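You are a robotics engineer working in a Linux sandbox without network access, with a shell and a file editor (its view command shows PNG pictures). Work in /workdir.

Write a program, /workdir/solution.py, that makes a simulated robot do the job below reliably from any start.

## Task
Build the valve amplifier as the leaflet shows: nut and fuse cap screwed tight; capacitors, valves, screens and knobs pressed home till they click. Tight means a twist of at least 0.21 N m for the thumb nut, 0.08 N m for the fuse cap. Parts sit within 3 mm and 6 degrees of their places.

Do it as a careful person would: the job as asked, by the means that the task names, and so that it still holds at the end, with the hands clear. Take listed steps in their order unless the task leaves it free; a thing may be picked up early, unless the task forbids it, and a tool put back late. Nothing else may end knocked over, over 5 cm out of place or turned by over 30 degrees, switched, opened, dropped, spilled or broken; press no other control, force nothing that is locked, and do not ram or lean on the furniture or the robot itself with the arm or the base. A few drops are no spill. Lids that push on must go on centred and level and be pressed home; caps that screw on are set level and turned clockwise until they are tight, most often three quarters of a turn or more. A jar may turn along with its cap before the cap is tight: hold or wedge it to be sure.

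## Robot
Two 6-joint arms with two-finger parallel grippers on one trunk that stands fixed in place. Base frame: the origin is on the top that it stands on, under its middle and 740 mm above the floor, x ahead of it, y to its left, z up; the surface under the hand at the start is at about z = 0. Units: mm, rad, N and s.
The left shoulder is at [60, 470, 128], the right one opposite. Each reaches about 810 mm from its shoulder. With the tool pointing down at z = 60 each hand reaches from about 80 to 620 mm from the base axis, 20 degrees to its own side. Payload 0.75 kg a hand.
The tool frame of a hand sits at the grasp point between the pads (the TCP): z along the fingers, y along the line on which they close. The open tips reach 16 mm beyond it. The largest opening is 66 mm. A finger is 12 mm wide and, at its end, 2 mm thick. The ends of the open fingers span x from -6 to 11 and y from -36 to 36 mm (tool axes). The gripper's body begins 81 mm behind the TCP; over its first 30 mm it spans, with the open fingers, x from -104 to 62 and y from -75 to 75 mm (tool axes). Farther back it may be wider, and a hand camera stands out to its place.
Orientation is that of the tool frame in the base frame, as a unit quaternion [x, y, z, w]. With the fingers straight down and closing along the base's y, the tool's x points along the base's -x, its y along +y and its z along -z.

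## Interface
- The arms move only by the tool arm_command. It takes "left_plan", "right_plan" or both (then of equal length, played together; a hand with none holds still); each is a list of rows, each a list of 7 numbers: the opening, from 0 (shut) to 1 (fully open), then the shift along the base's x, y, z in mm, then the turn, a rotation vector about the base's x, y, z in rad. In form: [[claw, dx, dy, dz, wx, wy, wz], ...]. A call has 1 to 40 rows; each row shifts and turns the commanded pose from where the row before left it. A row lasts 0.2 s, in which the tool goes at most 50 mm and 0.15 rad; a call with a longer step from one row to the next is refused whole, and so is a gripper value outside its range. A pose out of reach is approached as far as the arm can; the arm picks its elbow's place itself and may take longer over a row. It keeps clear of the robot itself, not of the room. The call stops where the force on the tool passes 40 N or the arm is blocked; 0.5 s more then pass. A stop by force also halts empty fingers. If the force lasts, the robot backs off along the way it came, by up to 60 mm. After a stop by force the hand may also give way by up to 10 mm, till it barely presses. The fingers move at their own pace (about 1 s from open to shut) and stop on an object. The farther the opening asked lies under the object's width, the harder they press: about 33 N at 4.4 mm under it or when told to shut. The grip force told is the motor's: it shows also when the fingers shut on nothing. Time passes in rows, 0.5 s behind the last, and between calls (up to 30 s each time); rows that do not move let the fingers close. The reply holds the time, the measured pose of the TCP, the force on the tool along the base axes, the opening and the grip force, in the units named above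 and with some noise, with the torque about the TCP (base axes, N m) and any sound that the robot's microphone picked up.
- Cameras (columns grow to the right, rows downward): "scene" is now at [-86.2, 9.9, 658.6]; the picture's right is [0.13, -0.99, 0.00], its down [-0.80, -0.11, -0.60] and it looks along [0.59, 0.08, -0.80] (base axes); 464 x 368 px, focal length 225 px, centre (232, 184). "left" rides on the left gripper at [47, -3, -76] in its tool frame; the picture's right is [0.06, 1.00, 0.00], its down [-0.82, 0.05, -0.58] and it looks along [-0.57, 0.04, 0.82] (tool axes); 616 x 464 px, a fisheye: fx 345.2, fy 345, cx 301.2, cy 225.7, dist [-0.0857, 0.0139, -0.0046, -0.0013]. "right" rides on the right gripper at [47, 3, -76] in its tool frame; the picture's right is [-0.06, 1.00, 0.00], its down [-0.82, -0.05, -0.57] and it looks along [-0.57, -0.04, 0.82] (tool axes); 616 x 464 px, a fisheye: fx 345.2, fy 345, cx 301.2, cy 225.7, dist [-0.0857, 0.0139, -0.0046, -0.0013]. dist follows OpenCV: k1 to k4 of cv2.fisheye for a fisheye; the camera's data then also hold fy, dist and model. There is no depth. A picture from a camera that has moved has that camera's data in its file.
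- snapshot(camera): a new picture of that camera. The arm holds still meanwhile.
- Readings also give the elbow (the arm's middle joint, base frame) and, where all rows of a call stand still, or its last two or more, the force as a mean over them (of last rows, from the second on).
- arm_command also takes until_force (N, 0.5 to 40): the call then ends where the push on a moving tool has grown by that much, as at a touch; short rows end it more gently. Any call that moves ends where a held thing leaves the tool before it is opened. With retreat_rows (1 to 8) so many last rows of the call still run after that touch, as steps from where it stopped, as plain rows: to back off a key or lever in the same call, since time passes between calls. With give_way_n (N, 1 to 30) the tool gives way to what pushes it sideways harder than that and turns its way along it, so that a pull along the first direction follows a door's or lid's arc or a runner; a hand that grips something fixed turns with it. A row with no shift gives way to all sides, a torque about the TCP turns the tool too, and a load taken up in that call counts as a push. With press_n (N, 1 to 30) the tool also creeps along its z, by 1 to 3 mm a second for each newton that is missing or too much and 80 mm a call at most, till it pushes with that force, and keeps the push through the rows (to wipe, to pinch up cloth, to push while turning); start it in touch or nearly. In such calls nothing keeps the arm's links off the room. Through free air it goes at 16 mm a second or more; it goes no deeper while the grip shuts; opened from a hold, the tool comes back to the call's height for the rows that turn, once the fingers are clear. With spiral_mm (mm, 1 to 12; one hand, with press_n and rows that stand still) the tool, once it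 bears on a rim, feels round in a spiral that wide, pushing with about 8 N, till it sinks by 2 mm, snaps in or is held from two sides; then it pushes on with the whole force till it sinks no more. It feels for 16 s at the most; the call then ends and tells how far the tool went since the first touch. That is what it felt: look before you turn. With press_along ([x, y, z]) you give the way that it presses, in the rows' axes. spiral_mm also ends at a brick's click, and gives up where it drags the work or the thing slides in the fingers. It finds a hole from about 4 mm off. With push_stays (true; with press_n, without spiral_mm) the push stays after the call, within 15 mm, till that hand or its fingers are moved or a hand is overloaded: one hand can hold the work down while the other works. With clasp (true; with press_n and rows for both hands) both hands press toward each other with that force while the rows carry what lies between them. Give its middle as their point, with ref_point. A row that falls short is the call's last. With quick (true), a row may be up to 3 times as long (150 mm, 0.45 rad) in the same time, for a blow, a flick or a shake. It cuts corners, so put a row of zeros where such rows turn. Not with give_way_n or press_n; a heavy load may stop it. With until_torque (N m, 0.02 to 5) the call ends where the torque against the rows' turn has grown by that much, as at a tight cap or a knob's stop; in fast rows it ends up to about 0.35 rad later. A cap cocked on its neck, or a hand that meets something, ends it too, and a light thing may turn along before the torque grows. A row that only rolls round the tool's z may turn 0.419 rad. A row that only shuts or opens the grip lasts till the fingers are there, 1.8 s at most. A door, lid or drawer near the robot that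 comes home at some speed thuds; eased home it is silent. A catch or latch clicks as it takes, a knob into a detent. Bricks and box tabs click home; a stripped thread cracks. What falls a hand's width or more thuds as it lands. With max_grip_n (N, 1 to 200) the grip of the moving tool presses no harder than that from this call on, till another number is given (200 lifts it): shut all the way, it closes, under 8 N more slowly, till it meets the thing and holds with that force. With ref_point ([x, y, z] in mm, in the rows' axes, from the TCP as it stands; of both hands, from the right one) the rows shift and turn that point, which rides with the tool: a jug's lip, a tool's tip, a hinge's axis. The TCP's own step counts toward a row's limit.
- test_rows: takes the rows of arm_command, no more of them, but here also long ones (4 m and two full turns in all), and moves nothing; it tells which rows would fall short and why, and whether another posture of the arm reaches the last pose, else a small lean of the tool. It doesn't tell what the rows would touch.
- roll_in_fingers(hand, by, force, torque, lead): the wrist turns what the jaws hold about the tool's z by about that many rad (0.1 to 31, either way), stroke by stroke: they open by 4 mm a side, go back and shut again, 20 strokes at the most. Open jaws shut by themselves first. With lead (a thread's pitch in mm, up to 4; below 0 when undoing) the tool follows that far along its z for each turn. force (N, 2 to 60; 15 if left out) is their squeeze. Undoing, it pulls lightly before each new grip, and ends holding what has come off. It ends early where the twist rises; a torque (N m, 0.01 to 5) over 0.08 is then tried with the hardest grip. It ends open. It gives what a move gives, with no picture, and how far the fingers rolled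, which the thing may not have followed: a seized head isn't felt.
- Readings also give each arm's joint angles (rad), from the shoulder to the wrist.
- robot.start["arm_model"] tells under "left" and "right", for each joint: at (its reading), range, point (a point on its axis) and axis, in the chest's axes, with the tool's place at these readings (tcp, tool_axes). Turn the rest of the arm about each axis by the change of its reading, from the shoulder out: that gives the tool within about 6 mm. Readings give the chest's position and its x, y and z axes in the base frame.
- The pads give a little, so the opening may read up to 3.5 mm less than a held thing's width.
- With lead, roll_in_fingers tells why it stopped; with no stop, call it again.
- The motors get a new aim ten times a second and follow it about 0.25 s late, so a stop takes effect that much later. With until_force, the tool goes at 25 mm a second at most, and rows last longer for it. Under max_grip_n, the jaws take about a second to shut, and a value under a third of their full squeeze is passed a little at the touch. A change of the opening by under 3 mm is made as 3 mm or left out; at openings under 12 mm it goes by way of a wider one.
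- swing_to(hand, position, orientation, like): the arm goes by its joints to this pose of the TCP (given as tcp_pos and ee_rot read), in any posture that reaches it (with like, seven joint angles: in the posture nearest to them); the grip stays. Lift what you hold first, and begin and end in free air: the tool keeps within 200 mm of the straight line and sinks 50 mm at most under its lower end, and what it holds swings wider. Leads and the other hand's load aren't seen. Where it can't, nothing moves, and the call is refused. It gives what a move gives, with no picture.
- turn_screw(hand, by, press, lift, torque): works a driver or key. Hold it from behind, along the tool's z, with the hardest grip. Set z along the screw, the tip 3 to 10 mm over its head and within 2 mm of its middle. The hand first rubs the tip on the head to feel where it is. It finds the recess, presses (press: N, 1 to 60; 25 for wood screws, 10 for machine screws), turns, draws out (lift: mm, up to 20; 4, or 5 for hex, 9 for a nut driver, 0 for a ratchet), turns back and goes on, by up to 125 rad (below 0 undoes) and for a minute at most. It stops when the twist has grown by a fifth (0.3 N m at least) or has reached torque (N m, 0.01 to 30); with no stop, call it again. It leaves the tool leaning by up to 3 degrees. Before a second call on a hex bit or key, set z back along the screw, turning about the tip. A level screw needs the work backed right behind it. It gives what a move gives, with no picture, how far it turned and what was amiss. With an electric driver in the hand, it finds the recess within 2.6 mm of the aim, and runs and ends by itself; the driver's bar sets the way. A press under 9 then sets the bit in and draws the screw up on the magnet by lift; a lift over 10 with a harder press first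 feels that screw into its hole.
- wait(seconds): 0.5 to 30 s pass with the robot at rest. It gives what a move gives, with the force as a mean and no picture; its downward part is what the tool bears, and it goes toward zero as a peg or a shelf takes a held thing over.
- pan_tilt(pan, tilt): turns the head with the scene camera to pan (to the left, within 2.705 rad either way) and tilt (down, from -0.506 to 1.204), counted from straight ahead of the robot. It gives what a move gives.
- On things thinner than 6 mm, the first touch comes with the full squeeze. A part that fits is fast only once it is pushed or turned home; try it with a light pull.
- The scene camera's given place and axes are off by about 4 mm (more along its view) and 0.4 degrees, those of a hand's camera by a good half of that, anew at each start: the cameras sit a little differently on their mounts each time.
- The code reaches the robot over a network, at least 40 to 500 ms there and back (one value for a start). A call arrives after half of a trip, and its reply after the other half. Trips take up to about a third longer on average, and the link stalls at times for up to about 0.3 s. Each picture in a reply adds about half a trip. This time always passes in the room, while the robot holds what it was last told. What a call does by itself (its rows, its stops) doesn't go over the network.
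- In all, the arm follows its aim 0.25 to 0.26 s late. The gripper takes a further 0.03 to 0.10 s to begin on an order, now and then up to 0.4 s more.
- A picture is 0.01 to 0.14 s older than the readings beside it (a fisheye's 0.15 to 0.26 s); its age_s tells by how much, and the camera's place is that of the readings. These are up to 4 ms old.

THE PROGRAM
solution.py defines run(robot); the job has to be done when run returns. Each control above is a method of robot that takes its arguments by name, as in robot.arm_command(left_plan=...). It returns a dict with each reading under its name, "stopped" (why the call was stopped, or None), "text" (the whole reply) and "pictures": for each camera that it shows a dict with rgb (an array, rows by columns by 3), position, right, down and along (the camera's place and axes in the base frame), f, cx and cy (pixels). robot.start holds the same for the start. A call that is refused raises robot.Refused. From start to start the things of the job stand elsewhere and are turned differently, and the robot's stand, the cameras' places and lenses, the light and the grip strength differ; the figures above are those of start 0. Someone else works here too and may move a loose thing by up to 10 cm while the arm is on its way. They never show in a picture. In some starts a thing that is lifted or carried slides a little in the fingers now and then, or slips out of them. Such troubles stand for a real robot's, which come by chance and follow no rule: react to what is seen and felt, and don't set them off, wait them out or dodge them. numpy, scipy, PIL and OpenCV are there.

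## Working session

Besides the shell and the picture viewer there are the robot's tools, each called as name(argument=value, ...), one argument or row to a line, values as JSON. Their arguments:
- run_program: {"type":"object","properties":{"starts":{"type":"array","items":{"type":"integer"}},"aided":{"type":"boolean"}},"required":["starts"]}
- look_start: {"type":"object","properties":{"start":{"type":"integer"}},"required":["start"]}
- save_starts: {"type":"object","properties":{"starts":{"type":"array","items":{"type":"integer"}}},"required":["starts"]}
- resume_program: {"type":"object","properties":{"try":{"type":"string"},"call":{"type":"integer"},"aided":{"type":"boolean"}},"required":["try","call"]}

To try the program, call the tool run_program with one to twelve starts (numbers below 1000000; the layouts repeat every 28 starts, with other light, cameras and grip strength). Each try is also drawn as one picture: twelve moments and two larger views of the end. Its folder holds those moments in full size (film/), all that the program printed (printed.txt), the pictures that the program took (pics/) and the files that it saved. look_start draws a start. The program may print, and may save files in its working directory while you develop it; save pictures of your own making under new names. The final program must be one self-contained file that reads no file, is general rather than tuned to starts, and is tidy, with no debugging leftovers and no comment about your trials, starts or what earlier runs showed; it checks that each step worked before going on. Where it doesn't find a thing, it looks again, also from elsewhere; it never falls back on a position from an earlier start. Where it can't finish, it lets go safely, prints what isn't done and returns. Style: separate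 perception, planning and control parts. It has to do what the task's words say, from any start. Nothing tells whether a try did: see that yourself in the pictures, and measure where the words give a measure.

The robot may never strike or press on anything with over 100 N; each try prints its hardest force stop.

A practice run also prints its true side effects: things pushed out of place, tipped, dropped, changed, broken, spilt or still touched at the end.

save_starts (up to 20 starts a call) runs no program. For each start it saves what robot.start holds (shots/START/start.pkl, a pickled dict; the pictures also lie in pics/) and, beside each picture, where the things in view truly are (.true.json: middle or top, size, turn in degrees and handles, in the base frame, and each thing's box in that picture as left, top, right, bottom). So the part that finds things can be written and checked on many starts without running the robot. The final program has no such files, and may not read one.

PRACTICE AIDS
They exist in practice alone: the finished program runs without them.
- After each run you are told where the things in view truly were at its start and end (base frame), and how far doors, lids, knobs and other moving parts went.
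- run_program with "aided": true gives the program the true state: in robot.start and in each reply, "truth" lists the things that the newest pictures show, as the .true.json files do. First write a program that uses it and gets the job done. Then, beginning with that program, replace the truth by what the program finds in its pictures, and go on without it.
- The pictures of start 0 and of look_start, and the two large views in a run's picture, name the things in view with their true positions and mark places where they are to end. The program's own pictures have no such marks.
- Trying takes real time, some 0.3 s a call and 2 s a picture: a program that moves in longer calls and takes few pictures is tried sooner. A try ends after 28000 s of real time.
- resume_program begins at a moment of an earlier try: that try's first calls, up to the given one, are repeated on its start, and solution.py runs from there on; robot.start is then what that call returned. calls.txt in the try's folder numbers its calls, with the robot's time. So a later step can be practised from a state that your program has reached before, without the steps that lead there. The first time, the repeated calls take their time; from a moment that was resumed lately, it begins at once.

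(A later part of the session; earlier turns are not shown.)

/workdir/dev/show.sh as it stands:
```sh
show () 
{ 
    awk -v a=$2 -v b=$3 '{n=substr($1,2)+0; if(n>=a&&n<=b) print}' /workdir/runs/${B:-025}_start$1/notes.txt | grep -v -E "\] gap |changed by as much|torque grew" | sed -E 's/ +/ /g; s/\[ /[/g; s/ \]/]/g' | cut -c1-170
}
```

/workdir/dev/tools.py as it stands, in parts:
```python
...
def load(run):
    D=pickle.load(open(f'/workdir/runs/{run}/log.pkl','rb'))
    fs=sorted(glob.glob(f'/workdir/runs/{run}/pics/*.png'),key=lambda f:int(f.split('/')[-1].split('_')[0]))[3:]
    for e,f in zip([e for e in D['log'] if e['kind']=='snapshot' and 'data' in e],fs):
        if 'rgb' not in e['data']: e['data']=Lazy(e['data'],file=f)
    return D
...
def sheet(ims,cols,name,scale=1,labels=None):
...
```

```bash
cd /workdir/dev; cat t68.py; cat tools.py | head -40; cat dbg_plain.py
```

```text
from lib import *
KINDS={k.name:k for k in (*KIT,FUSE,EMPTY_STAND)}
def state(run,call):
    D,C,room,pics=session(run);snap=[x for x in D['log'][:call] if 'parts' in x][-1]
    room.bare=D['bare'];room.parts=[Part(KINDS[n],f,a,way_round=1.0) for n,f,a in snap['parts']];room.filled=[s for s in STEPS if s.name in snap['filled']]
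    room.update_clutter();return D,C,room,pics
if __name__=='__main__':
  for run,call,kind in (('019_start313',222,FUSE_CAP),('019_start318',488,GREEN_VALVE)):
    D,C,room,pics=state(run,call);part=room.loose(kind)[0];seat=STEPS[len(room.filled)]
    print(run,part.middle,part.axis,C.chassis[:2,3],room.leaflet[:2,3],room.leaflet[:2,0],'true at start',[c for k,c in true_parts(int(run[-3:])) if k is kind])
    print('furn',room.from_furniture(part.middle[None]),'clutter',room.from_clutter(part.middle[None]),[(p.kind.name,p.middle) for p in room.parts if p is not part and np.linalg.norm(p.middle-part.middle)<90])
    P=MovePlanner(room,part,seat,[])
    for side in SIDES:
        arm=C.arms[side]
        for slant in UPRIGHT_SLANTS+RAISING_SLANTS+RELAYING_SLANTS:
            grip=Grip(kind,slant);tools=part.frame@SPINS@grip.tool
            roll=np.abs(tools[...,2,1]);us=(tools[...,2,2]<(-0.55 if slant>0 else -0.45))&(roll<0.51)
            if not us.any(): continue
            tools=tools[us];ease=np.minimum(arm.ease(tools),arm.ease(shifted(tools,UP*50))+0.05)
            if ease.max()<-0.3: continue
            ok=ease>0
            th,tb=room.clearances(tools,BODY_BALLS,P.cylinders);body=np.minimum(th.min(-1),tb.min(-1));fc=P.finger_costs(tools,grip)[0]
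            c=P.rate(arm,grip,part.frame[None],50)[0]
            there=P.rate(arm,grip,seat.frame(C.chassis,seat.home)[None],seat.clear-seat.home+15,at_seat=True)[0]
            print(side,slant,'ease %.2f'%ease.max(),ok.sum(),'body',body[ok].max() if ok.any() else body.max(),'fing',fc[ok].min() if ok.any() else '',c,'seat',there)
import numpy as np, pickle, cv2
from scipy.spatial.transform import Rotation as Rot
import glob
class Lazy(dict):
    def __missing__(self,k):
        if k=='rgb': return cv2.imread(self['file'])[...,::-1].copy()
        raise KeyError(k)
def load(run):
    D=pickle.load(open(f'/workdir/runs/{run}/log.pkl','rb'))
    fs=sorted(glob.glob(f'/workdir/runs/{run}/pics/*.png'),key=lambda f:int(f.split('/')[-1].split('_')[0]))[3:]
    for e,f in zip([e for e in D['log'] if e['kind']=='snapshot' and 'data' in e],fs):
        if 'rgb' not in e['data']: e['data']=Lazy(e['data'],file=f)
    return D
def snaps(D,h=None):
    return [(e['h'],e['o']['pictures'][e['h']],e['last']) for e in D['log'] if e['kind']=='snap' and (e['h']==h if h else e['h']!='scene')]
def campose(p):
    R=np.array([p['right'],p['down'],p['along']]).T
    u,_,vt=np.linalg.svd(R); return u@vt,np.array(p['position'])
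def proj(p,X,R=None,t=None):
    if R is None: R,t=campose(p)
    Y=(X-t)@R
    if 'dist' not in p: return np.stack([p['f']*Y[...,0]/Y[...,2]+p['cx'],p['f']*Y[...,1]/Y[...,2]+p['cy']],-1)
    r=np.hypot(Y[...,0],Y[...,1])+1e-9; th=np.arctan2(r,Y[...,2]); k=p['dist']; t2=th*th
    d=th*(1+t2*(k[0]+t2*(k[1]+t2*(k[2]+t2*k[3]))))/r
    return np.stack([p['f']*Y[...,0]*d+p['cx'],p['fy']*Y[...,1]*d+p['cy']],-1)
def sheet(ims,cols,name,scale=1,labels=None):
    ims=[cv2.resize(i,None,fx=scale,fy=scale,interpolation=cv2.INTER_CUBIC if scale>1 else cv2.INTER_AREA) if scale!=1 else i for i in ims]
    h=max(i.shape[0] for i in ims);w=max(i.shape[1] for i in ims);rows=-(-len(ims)//cols)
    W=np.zeros((rows*h,cols*w,3),np.uint8)
    for k,i in enumerate(ims):
        if i.ndim==2: i=np.dstack([i]*3)
        W[k//cols*h:k//cols*h+i.shape[0],k%cols*w:k%cols*w+i.shape[1]]=i
        if labels: cv2.putText(W,str(labels[k]),(k%cols*w+3,k//cols*h+14),0,0.5,(255,255,0),1)
    cv2.imwrite('/workdir/v/'+name+'.png',W[...,::-1])
import pickle, time, traceback, random, resource
LOG=[];_call=Rig.call;_look=Hand.look;_build=Builder.build;STATE={};RIG=[]
QUIET=('_tcp_pos','_ee_rot','_ft_force','_moment','_finger_gap','_grasp_force','_joint angles','_elbow','chest ','head pan','joints allow','mean force','stops so far')
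def VARIANT(name,options):
    v=random.SystemRandom().choice(options);note('variant',name,v);return v
def save():
    rig=RIG[0];room=rig.room
    pickle.dump(dict(log=LOG,cal=rig.calibration.__dict__|{'arms':None},leaflet=room.leaflet if room else None,wall=room.wall if room else 2000,bare=room.bare if room else None),open('log.pkl','wb'))
def note(*a,**k):
    STATE.update(k)
    if a[0]=='=====': STATE['step']=a[1];save()
    if a[0]=='picture':
        if a[1]: LOG[-1]['tag']=a[1]+' '+STATE.get('step','')
        return
    if a[0] in('look','track'): LOG[-1]['tag']=a[0]+' '+STATE.get('step','')
    t=[e['o']['t'] for e in LOG[-5:] if 't' in e['o']]
    open('notes.txt','a').write('[%d %.0fs] '%(len(LOG),t[-1] if t else 0)+' '.join(str(x) if not isinstance(x,float) else '%.2f'%x for x in a).replace('array','')+'\n')
    if a[0] in('GIVEN UP','CRASH'): print(*a)
def call(self,control,**a):
    r=_call(self,control,**a)
    if r.get('t',0)>3600: raise RuntimeError('too long')
    a={k:np.array(v,np.float32) if 'plan' in k else v for k,v in a.items()}
    extra=' | '.join(l for l in r['text'].split('\n') if l.strip() and not any(k in l for k in QUIET) and not l.startswith('t:') and not l.startswith('truth'))
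    LOG.append(dict(kind=control,args=a,o={k:v for k,v in r.items() if k not in('pictures','text','truth') and 'chest' not in k and 'elbow' not in k},tool={h:x.tool for h,x in self.hands.items()},text=extra if control!='snapshot' else '',tag='',chassis=self.calibration.chassis if self.calibration.chassis_places else None,state=dict(STATE)))
    if control!='snapshot' and (extra or r['stopped']): note('   ',(extra or r['stopped'])[:150])
    if control=='snapshot':
        LOG[-1]['data']={k:v for k,v in r['pictures'][a['camera']].items() if k!='rgb'}
        if 'truth' in r: LOG[-1]['truth']=[(t['name'],t['centre'],t.get('tilt'),t.get('foot_top_z')) for t in r['truth']]
        if self.room: LOG[-1].update(parts=[(p.kind.name,p.foot,p.axis) for p in self.room.parts],filled=[s.name for s in self.room.filled])
    return r
def look(self):
    p=_look(self);LOG[-1].update(place=p.place,side=self.side,gap=self.gap,joints=self.joints,mount=self.model.mount(self.side),balance=self.balance);return p
def build(self):
    RIG.append(self.rig)
    try: _build(self)
    except Exception: print(traceback.format_exc());note('CRASH')
    note('END','cpu',time.process_time(),'MB',resource.getrusage(resource.RUSAGE_SELF).ru_maxrss//1024);save()
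Rig.call=call;Hand.look=look;Builder.build=build
np.set_printoptions(precision=1,suppress=True,linewidth=170)
```

```bash
cd /workdir/dev; cat > t140.py <<'E'
import sys
from tools import *
run=sys.argv[1];calls=[int(x) for x in sys.argv[2:]]
D=load(run);ims=[];lab=[]
sn=[(i+1,e) for i,e in enumerate(D['log']) if e['kind']=='snapshot']
for c in calls:
    i,e=min(sn,key=lambda x:abs(x[0]-c));ims.append(e['data']['rgb']);lab.append('%d %s'%(i,e['tag']))
    print(i,[(t[0],t[1],t[2]) for t in e.get('truth',[]) if t[1][2]>30])
sheet(ims,3,'s',labels=lab,scale=0.9)
E
python3 t140.py 038_start419 154 167 177 282 317 350; . ./show.sh; B=038 show 419 114 182
```

```text
153 [('amplifier chassis', [303.0, 144.0, 46.0], 0), ('ring transformer', [407.0, 77.0, 55.0], 0), ('clamp disc', [346.0, 196.0, 46.0], 0)]
170 [('amplifier chassis', [303.0, 144.0, 46.0], 0), ('ring transformer', [407.0, 77.0, 55.0], 0), ('clamp disc', [346.0, 196.0, 46.0], 0)]
177 [('amplifier chassis', [303.0, 144.0, 46.0], 0), ('ring transformer', [407.0, 77.0, 55.0], 0), ('clamp disc', [346.0, 196.0, 46.0], 0)]
282 [('amplifier chassis', [303.0, 144.0, 46.0], 0), ('ring transformer', [407.0, 77.0, 55.0], 0), ('clamp disc', [346.0, 196.0, 46.0], 0), ('blue capacitor', [319.0, 81.0, 63.0], 0), ('red knob', [380.0, 204.0, 79.0], 0)]
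317 [('amplifier chassis', [303.0, 144.0, 46.0], 0), ('ring transformer', [407.0, 77.0, 55.0], 0), ('clamp disc', [346.0, 196.0, 46.0], 0), ('blue capacitor', [319.0, 81.0, 63.0], 0), ('red knob', [377.0, 205.0, 81.0], 3)]
351 [('amplifier chassis', [303.0, 144.0, 46.0], 0), ('ring transformer', [407.0, 77.0, 55.0], 0), ('clamp disc', [346.0, 197.0, 46.0], 0), ('blue capacitor', [319.0, 81.0, 63.0], 0), ('red knob', [376.0, 204.0, 78.0], 4)]
[114 284s] ===== clamp disc
[116 288s] look clamp disc standing fit 0.95 view 1.00 way 0.00 0.00 moved [1.2 0.4 0.] turn 0.00
[116 288s] plan left 0 0.75 16.00 [453.3 393.1 5.5] [0. 0. 1.] -> None
[118 292s] settled 1 [-0.6 -0.6 0.6] [0.4 0.3 0.2]
[120 296s] at False [-0.5 1.1 -0.2] [1.6 -1.1 3.]
[121 297s] TROUBLE the clamp disc is not in the fingers
[126 303s] look clamp disc standing fit -1.00 view 1.00 way 0.00 0.00 moved [1.4 -19.2 0.] turn 0.00
[128 306s] look clamp disc standing fit -0.98 view 1.00 way 0.00 0.00 moved [15.7 11.2 0.] turn 0.00
[132 312s] search clamp disc 150 [(([415.1, 323.4, 5.5]), 'standing', np.float64(0.72))]
[132 312s] TROUBLE the clamp disc is not where it was
[134 320s] look clamp disc standing fit 0.96 view 1.00 way 0.00 0.00 moved [2. -1.8 0.] turn 0.00
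[134 320s] plan left 10 3.68 16.00 [417.1 321.7 5.5] [0. 0. 1.] -> None
[136 324s] settled 1 [0.5 0.4 0.3] [-0.1 -0.2 -0.1]
[138 328s] at False [0.3 0. 0.1] [1.3 -1.3 2.4]
[139 330s] taken [0.3 -0.8 21.] [10.2 -0.2 -56.4]
[141 333s] EXERCISE drop clamp disc [-40.7 -54. 91.8]
[143 336s] TROUBLE exercise: slipped
[150 346s] search clamp disc 150 [(([518.2, -0.6, 24.]), 'lying', np.float64(0.16))]
[153 358s] look clamp disc lying fit 0.26 view 1.00 way 0.13 2.47 moved [5.6 -2.2 0.] turn 28.45
[153 358s] plan right -128 18.70 16.00 [523.8 -2.8 24.] [1. 0.3 0.] -> (([660., -180., 24.]), 'lying')
[155 365s] settled 1 [-1.4 1.1 -3.5] [-0.4 0.3 0.]
[157 370s] at False [0.5 0.2 1.5] [-1.6 -0.7 3.5]
[158 372s] TROUBLE the clamp disc is not in the fingers
[163 381s] look clamp disc lying fit 0.31 view 1.00 way 2.47 3.33 moved [3.5 -2.2 0.] turn 23.15
[163 381s] plan right 116 21.58 16.00 [527.3 -5. 24.] [1. -0.1 0.] -> (([260., -140., 24.]), 'lying')
[166 394s] settled 2 [-0.5 1. -0.1] [0.5 0.1 0.2]
[168 398s] at False [1.6 -0.8 1.7] [0.8 1.7 2.1]
[169 400s] TROUBLE the clamp disc is not in the fingers
[175 416s] look clamp disc lying fit 0.11 view 1.00 way 3.33 1.33 moved [-4.4 -0.7 0.] turn 8.09
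[177 419s] look clamp disc lying fit 0.07 view 1.00 way 3.33 0.49 moved [6.7 -1.2 0.] turn 9.15
[182 431s] search clamp disc 150 [(([353.9, 175.7, 48.9]), 'upside down', np.float64(0.33))]
[182 431s] TROUBLE the clamp disc is not where it was
[182 431s] GIVEN UP clamp disc the clamp disc is not where it was
[182 431s] ===== C1
```

View /workdir/v/s.png

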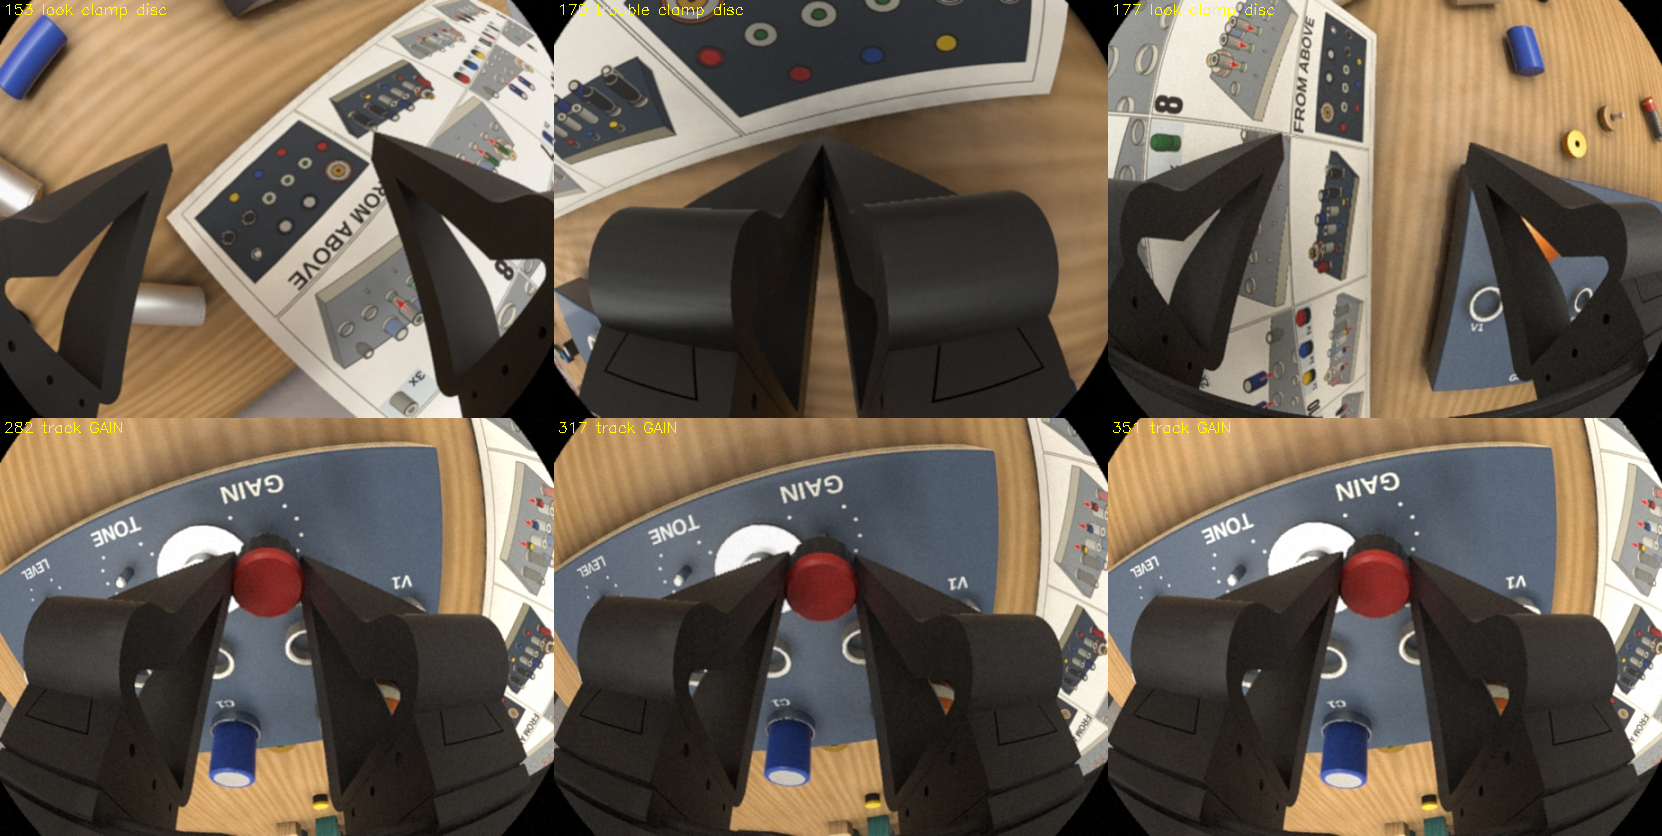

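```bash
cd /workdir/dev; . ./show.sh; B=038 show 396 196 300
```

```text
[196 454s] TROUBLE exercise: slipped
[204 468s] search thumb nut 150 [(([273.4, 82.7, 47.]), 'standing', np.float64(0.78))]
[206 477s] look thumb nut standing fit 0.77 view 1.00 way 1.00 1.00 moved [0.8 -0. 0.5] turn 1.80
[208 482s] look thumb nut standing fit 0.83 view 1.00 way 1.00 1.00 moved [-0. 0.2 -0.2] turn 0.84
[208 482s] plan left 20 15.88 16.00 [274.1 82.9 47.2] [-0. -0. 1.] -> (([180., 100., 7.]), 'standing')
[210 488s] settled 1 [-0.2 0.6 -1.] [0.2 0.1 0.1]
[212 492s] at False [-0.2 0.6 -0.8] [1.1 -2. 3.]
[213 494s] taken [-3.8 0.1 21.] [19.6 -0. -53.9]
[217 501s] settled 1 [-0.1 -1.2 0.2] [0. -0.2 -0.1]
[218 503s] touch z off 0.49 [1. -2.3 0.8]
[222 508s] look thumb nut standing fit 0.81 view 1.00 way 1.00 0.00 moved [0.1 -0.2 0.] turn 0.00
[222 508s] plan left 0 0.20 16.00 [181.2 99.3 7.] [0. 0. 1.] -> None
[224 512s] settled 1 [-0.1 -0.6 1.7] [-0.2 -0.2 -0.2]
[226 516s] at False [0.2 0.9 0.7] [1. -1.3 3.5]
[227 517s] taken [0.7 1. 18.5] [0.1 -0.2 -57.3]
[231 523s] in hand [-0. -0. 1.9 0. -0.1 0.]
[231 523s] track 0.91 shift [0.4 0.3 0.6]
[236 531s] settled 4 [-0.4 0.8 0.1] [0.1 0. 0.1]
[237 534s] first [0.2 0. -2.2] [2.5 -4.3 2.2]
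[240 538s] peck [0.2 0.1 -7.] [-0.5 -0.4] [-0.7 -0.2 4.1] 26.80 False
[240 538s] roll range 2.66 -2.74
[242 546s] rolled False [4.5 -4.8 10.4] [0.6 0.7 79.3] 26.80
[242 546s] turned 2.03 False
[242 546s] lift 0
[246 557s] track 0.91 shift [0.4 1. 0.7]
[246 557s] centre [0.7 -3.7 -2.2] from hand [-0.7 -1.9 6.9]
[248 561s] settled 2 [1.1 -0.4 0.9] [-0.3 -0. 0.2]
[248 561s] settled 0 [1.1 -0.4 0.9] [-0.3 -0. 0.2]
[249 562s] regrip 26.50 [1. -0.2 15.8]
[251 569s] rolled True [1.2 -1.4 -0.7] [4. -3.4 82.8] 26.00
[251 569s] turned 3.24 False
[251 569s] lift 26
[256 576s] track 0.92 shift [-0.6 -0.3 0.4]
[256 576s] centre [1.4 -2.8 -0.6] from hand [-2.4 3.3 -44.2]
[258 580s] settled 2 [1. -0.5 -1.4] [0.1 -0.4 -0.2]
[259 583s] settled 0 [-0.5 -0.1 -0.5] [0. 0.3 0.1]
[259 583s] settled 0 [-0.5 -0.1 -0.5] [0. 0.3 0.1]
[260 584s] regrip 26.30 [-0.7 -1.1 16.6]
[262 601s] rolled False [-4.2 6.2 6.1] [-0.9 2.4 82.2] 26.30
[262 601s] turned 8.38 False
[262 601s] lift 0
[266 612s] track 0.90 shift [0.3 -0.9 0.8]
[266 612s] centre [1.2 -3.2 -0.9] from hand [-3.2 -3.8 2.6]
[267 614s] settled 1 [-0.1 -0.6 0.3] [0. 0.1 -0.1]
[267 614s] settled 0 [-0.1 -0.6 0.3] [0. 0.1 -0.1]
[268 616s] regrip 26.50 [0.4 -0.3 18.5]
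[270 625s] rolled True [0.3 -1.3 0.3] [1. -3.6 83.2] 26.50
[271 628s] slow 0.15 passed
[272 634s] rolled False [2.9 -1.3 0.5] [-0.5 2.7 86.6] 26.50
[272 634s] turned 13.52 False
[272 634s] lift 0
[276 645s] track 0.91 shift [-0.1 -0.2 1.1]
[276 645s] centre [0.9 -3. -1.1] from hand [-4.7 -1.7 -17.]
[278 649s] settled 2 [0.3 0.9 -0.1] [0.4 -0.3 -0.]
[278 649s] settled 0 [0.3 0.9 -0.1] [0.4 -0.3 -0.]
[279 651s] regrip 26.50 [-0.3 -0.8 16.9]
[281 658s] rolled True [-1.6 2.2 -0.4] [3.9 -4.6 82.4] 25.70
[281 658s] turned 14.92 False
[281 658s] lift 26
[286 666s] track 0.90 shift [-1. 0.1 0.4]
[286 666s] centre [1. -2.6 -0.3] from hand [-0.8 2.2 -47.9]
[288 670s] settled 2 [1.3 -1. -0.7] [-0.1 -0.2 0.1]
[291 676s] settled 2 [0.7 0.1 2.4] [-0.4 -0. 0.2]
[291 676s] settled 0 [0.7 0.1 2.4] [-0.4 -0. 0.2]
[292 678s] regrip 26.00 [0.7 -0.7 14.1]
[294 694s] rolled False [-0.3 -0.3 12.5] [0.3 1. 83.8] 26.30
[294 694s] turned 20.06 False
[294 694s] lift 0
[298 706s] track 0.95 shift [0. -0.9 0.4]
[298 706s] centre [0.3 -2.9 -0.6] from hand [0.6 -2.4 0.5]
[299 708s] settled 1 [-0.6 0.5 1.9] [0.1 0.1 -0.4]
[299 708s] settled 0 [-0.6 0.5 1.9] [0.1 0.1 -0.4]
[300 709s] regrip 26.30 [-0.4 0.8 14.4]
```

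```bash
cd /workdir/dev; . ./show.sh; B=038 show 414 157 252
```

```text
[157 365s] TROUBLE exercise: slipped
[164 374s] search thumb nut 150 [(([335.5, -115.8, 48.4]), 'standing', np.float64(0.47))]
[167 392s] look thumb nut standing fit 0.44 view 1.00 way 1.00 1.00 moved [-0.9 0.8 -1.4] turn 6.50
[169 395s] look thumb nut standing fit 0.47 view 1.00 way 1.00 1.00 moved [0.5 -0. -0.1] turn 0.78
[169 395s] plan left 28 18.06 16.00 [335. -115. 46.9] [-0. 0. 1.] -> (([260., 300., 7.]), 'standing')
[172 404s] settled 2 [0. -0.2 2.] [-0.2 0.1 -0.4]
[174 408s] at False [-1.1 -0.3 -0.5] [-0.3 0.1 2.9]
[175 410s] taken [-5.8 0.7 19.9] [26.8 -0. -50.7]
[179 421s] settled 1 [-0.9 -0.6 -0.4] [-0.1 0.2 -0.3]
[180 424s] touch z off -0.22 [3.6 -1.8 2.5]
[184 429s] look thumb nut standing fit 0.74 view 1.00 way 1.00 0.00 moved [-0.4 0. 0.] turn 0.00
[184 429s] plan left 0 0.17 16.00 [261.6 300.3 7.] [0. 0. 1.] -> None
[186 433s] settled 1 [1.6 0.5 -1.3] [0. -0.4 0.2]
[188 437s] at False [0.8 1.5 0.2] [0.9 0.1 2.9]
[189 439s] taken [-0.2 1.8 18.9] [0. -0.1 -57.3]
[193 446s] in hand [-0.3 -0.2 2.2 -0. -0. 0.]
[193 446s] track 0.91 shift [0.1 -0.9 0.1]
[194 448s] settled 1 [-0. -0.1 0.1] [0.1 0. 0.1]
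[195 451s] first [0.4 0.1 -3.] [0. 0. 5.2]
[196 452s] peck [0. -0.3 -7.7] [-0.2 -0.1] [0.7 -0.7 3.1] 26.10 False
[196 452s] roll range 2.70 -2.70
[198 461s] rolled False [3.1 -5. 5.1] [-1.2 0.4 78.8] 26.10
[198 461s] turned 2.13 False
[198 461s] lift 0
[202 472s] track 0.97 shift [0.3 -0. 0.4]
[202 472s] centre [1. -3.8 -1.] from hand [-0.3 -4.1 7.3]
[203 474s] settled 1 [0.7 -1. -0.2] [0.2 0.2 -0.]
[203 474s] settled 0 [0.7 -1. -0.2] [0.2 0.2 -0.]
[204 476s] regrip 26.40 [0.8 -0.5 18.3]
[205 478s] rolled False [1. 0.2 9.9] [4.3 1.5 85.8] 26.40
[205 478s] turned 2.13 False
[205 478s] lift 26
[210 484s] track 0.89 shift [-0. 0.8 0.5]
[210 484s] centre [1.1 -3.1 -0.8] from hand [0.3 -0.4 -27.4]
[210 484s] settled 0 [1.1 -0.9 -3.2] [0.8 0.7 0.]
[213 490s] settled 2 [0.6 -0. 2.2] [-0.4 -0.3 0.]
[213 490s] settled 0 [0.6 -0. 2.2] [-0.4 -0.3 0.]
[214 492s] regrip 26.40 [0.7 -0.2 14.6]
[216 508s] rolled False [-2.9 3.9 4.4] [-0.1 2.6 85.6] 26.10
[216 508s] turned 7.26 False
[216 508s] lift 0
[220 520s] track 0.92 shift [0.3 0.7 0.4]
[220 520s] centre [0.2 -3.2 -1.1] from hand [-0.5 -3.8 0.3]
[221 522s] settled 1 [-0.1 -0.4 0.7] [0.3 0.3 -0.2]
[221 522s] settled 0 [-0.1 -0.4 0.7] [0.3 0.3 -0.2]
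[222 524s] regrip 26.70 [0.4 0.4 16.]
[224 530s] rolled True [-0.4 1. 0.1] [4.8 -8.2 82.3] 23.80
[224 530s] turned 8.58 False
[224 530s] lift 26
[229 537s] track 0.97 shift [-0.2 1.2 0.3]
[229 537s] centre [0.7 -3. -0.4] from hand [3.6 6.7 -44.]
[231 542s] settled 2 [-0.4 0.7 -0.7] [0.1 -0.1 -0.3]
[235 549s] settled 3 [-0.2 -0.3 1.] [-0.4 -0. -0.]
[235 549s] settled 0 [-0.2 -0.3 1.] [-0.4 -0. -0.]
[236 550s] regrip 26.10 [0.4 0.1 15.6]
[238 567s] rolled False [-4.6 5.9 7.] [0.7 1.6 84.4] 26.10
[238 567s] turned 13.70 False
[238 567s] lift 0
[242 578s] track 0.96 shift [0.5 0.6 0.2]
[242 578s] centre [-0.1 -3.1 -0.7] from hand [-0.9 -3.4 0.5]
[243 581s] settled 1 [0.2 0.8 -1.6] [0.3 0.4 0.1]
[243 581s] settled 0 [0.2 0.8 -1.6] [0.3 0.4 0.1]
[244 582s] regrip 26.10 [-0.8 0.3 19.2]
[246 588s] rolled True [-1.1 1.3 0.] [7.3 -5. 81.9] 23.40
[246 588s] turned 14.60 False
[246 588s] lift 26
[247 589s] stopped in row 3 (left hand): the held thing left the tool; the commanded pose is now the measured one
[247 589s] TROUBLE the part has slipped out of the fingers
[250 593s] GIVEN UP thumb nut the part has slipped out of the fingers
[250 593s] ===== C1
[252 599s] look capacitor lying fit 0.81 view 1.00 way 0.79 2.78 moved [-0.6 -0.8 0.] turn 0.60
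[252 599s] plan left 105 35.44 16.00 [137.7 30.1 15.] [-0.7 -0.7 0.] -> (([140., 220., 15.]), 'lying')
```

```bash
cd /workdir/dev; cat > t141.py <<'E'
import sys
from tools import *
for run in sys.argv[2:]:
  D=load(run);last=None
  print(run)
  for i,e in enumerate(D['log']):
    for t in e.get('truth',[]):
        if t[0]==sys.argv[1] and t[1:3]!=last: print('  ',i+1,e['tag'],t[1:]);last=t[1:3]
E
python3 t141.py "thumb nut" 038_start396 038_start414 038_start403 038_start434 | cut -c1-100; python3 t140.py 038_start396 246 256 266 276 286 298 >/dev/null
```

```text
038_start396
   3  ([375.0, -226.0, 7.0], 0, [0.0, 14.0])
   197 trouble thumb nut ([272.0, 86.0, 47.0], 180, [40.0, 54.0])
   222 look thumb nut ([178.0, 104.0, 7.0], 180, [0.0, 14.0])
   231 track thumb nut ([407.0, 155.0, 117.0], 180, [110.0, 124.0])
   246 track thumb nut ([408.0, 158.0, 88.0], 180, [81.0, 95.0])
   266 track thumb nut ([409.0, 158.0, 88.0], 180, [81.0, 95.0])
   276 track thumb nut ([408.0, 158.0, 88.0], 180, [81.0, 95.0])
   308 track thumb nut ([409.0, 158.0, 88.0], 180, [81.0, 95.0])
   317 track thumb nut ([408.0, 158.0, 88.0], 180, [81.0, 95.0])
   334 track thumb nut ([408.0, 157.0, 88.0], 180, [81.0, 95.0])
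   358 track thumb nut ([409.0, 158.0, 88.0], 180, [81.0, 95.0])
   367 track thumb nut ([408.0, 158.0, 88.0], 180, [81.0, 95.0])
038_start414
   3  ([431.0, -316.0, 7.0], 0, [0.0, 14.0])
   158 trouble thumb nut ([334.0, -116.0, 47.0], 180, [40.0, 54.0])
   193 track thumb nut ([359.0, 108.0, 115.0], 180, [108.0, 122.0])
   202 track thumb nut ([358.0, 109.0, 88.0], 180, [81.0, 95.0])
   210 track thumb nut ([358.0, 108.0, 88.0], 180, [81.0, 95.0])
   248 trouble thumb nut ([359.0, 109.0, 88.0], 180, [81.0, 95.0])
   359 look GAIN ([353.0, 115.0, 88.0], 180, [81.0, 95.0])
038_start403
   3  ([213.0, -71.0, 7.0], 0, [0.0, 14.0])
   208 trouble thumb nut ([296.0, 156.0, 47.0], 0, [40.0, 54.0])
   232 look thumb nut ([343.0, 300.0, 7.0], 0, [0.0, 14.0])
   241 track thumb nut ([410.0, 160.0, 117.0], 1, [110.0, 124.0])
   247 track thumb nut ([408.0, 158.0, 94.0], 0, [87.0, 101.0])
   261 track thumb nut ([408.0, 158.0, 93.0], 0, [86.0, 100.0])
   269 track thumb nut ([408.0, 158.0, 92.0], 0, [85.0, 99.0])
   277 track thumb nut ([408.0, 158.0, 91.0], 0, [84.0, 98.0])
   286 track thumb nut ([408.0, 158.0, 90.0], 0, [83.0, 97.0])
   304 track thumb nut ([408.0, 158.0, 89.0], 0, [82.0, 96.0])
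   319 after thumb nut ([408.0, 158.0, 88.0], 0, [81.0, 95.0])
038_start434
   3  ([335.0, -237.0, 7.0], 0, [0.0, 14.0])
   168 trouble thumb nut ([342.0, -43.0, 56.0], 0, [49.0, 63.0])
   324 look thumb nut ([137.0, 183.0, 14.0], 90, [-4.0, 31.0])
   333 track thumb nut ([406.0, 160.0, 124.0], 90, [106.0, 141.0])
   337 track thumb nut ([406.0, 161.0, 112.0], 95, [95.0, 130.0])
   341 track thumb nut ([407.0, 159.0, 111.0], 104, [93.0, 129.0])
   348 track thumb nut ([412.0, 146.0, 101.0], 152, [87.0, 115.0])
   350 track thumb nut ([408.0, 157.0, 103.0], 153, [89.0, 117.0])
   355 track thumb nut ([412.0, 154.0, 101.0], 165, [90.0, 112.0])
   357 track thumb nut ([409.0, 156.0, 107.0], 170, [97.0, 117.0])
   361 track thumb nut ([408.0, 156.0, 105.0], 170, [95.0, 115.0])
   366 track thumb nut ([409.0, 157.0, 119.0], 170, [109.0, 129.0])
   370 track thumb nut ([408.0, 157.0, 104.0], 170, [94.0, 114.0])
   376 track thumb nut ([408.0, 155.0, 102.0], 177, [94.0, 110.0])
   382 track thumb nut ([410.0, 157.0, 99.0], 176, [91.0, 107.0])
   384 track thumb nut ([408.0, 159.0, 105.0], 177, [97.0, 113.0])
   393 track thumb nut ([407.0, 158.0, 88.0], 180, [81.0, 95.0])
   401 track thumb nut ([407.0, 159.0, 88.0], 180, [81.0, 95.0])
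   412 track thumb nut ([457.0, -16.0, 14.0], 93, [-5.0, 34.0])
   423 track thumb nut ([457.0, -12.0, 14.0], 90, [-2.0, 31.0])
```

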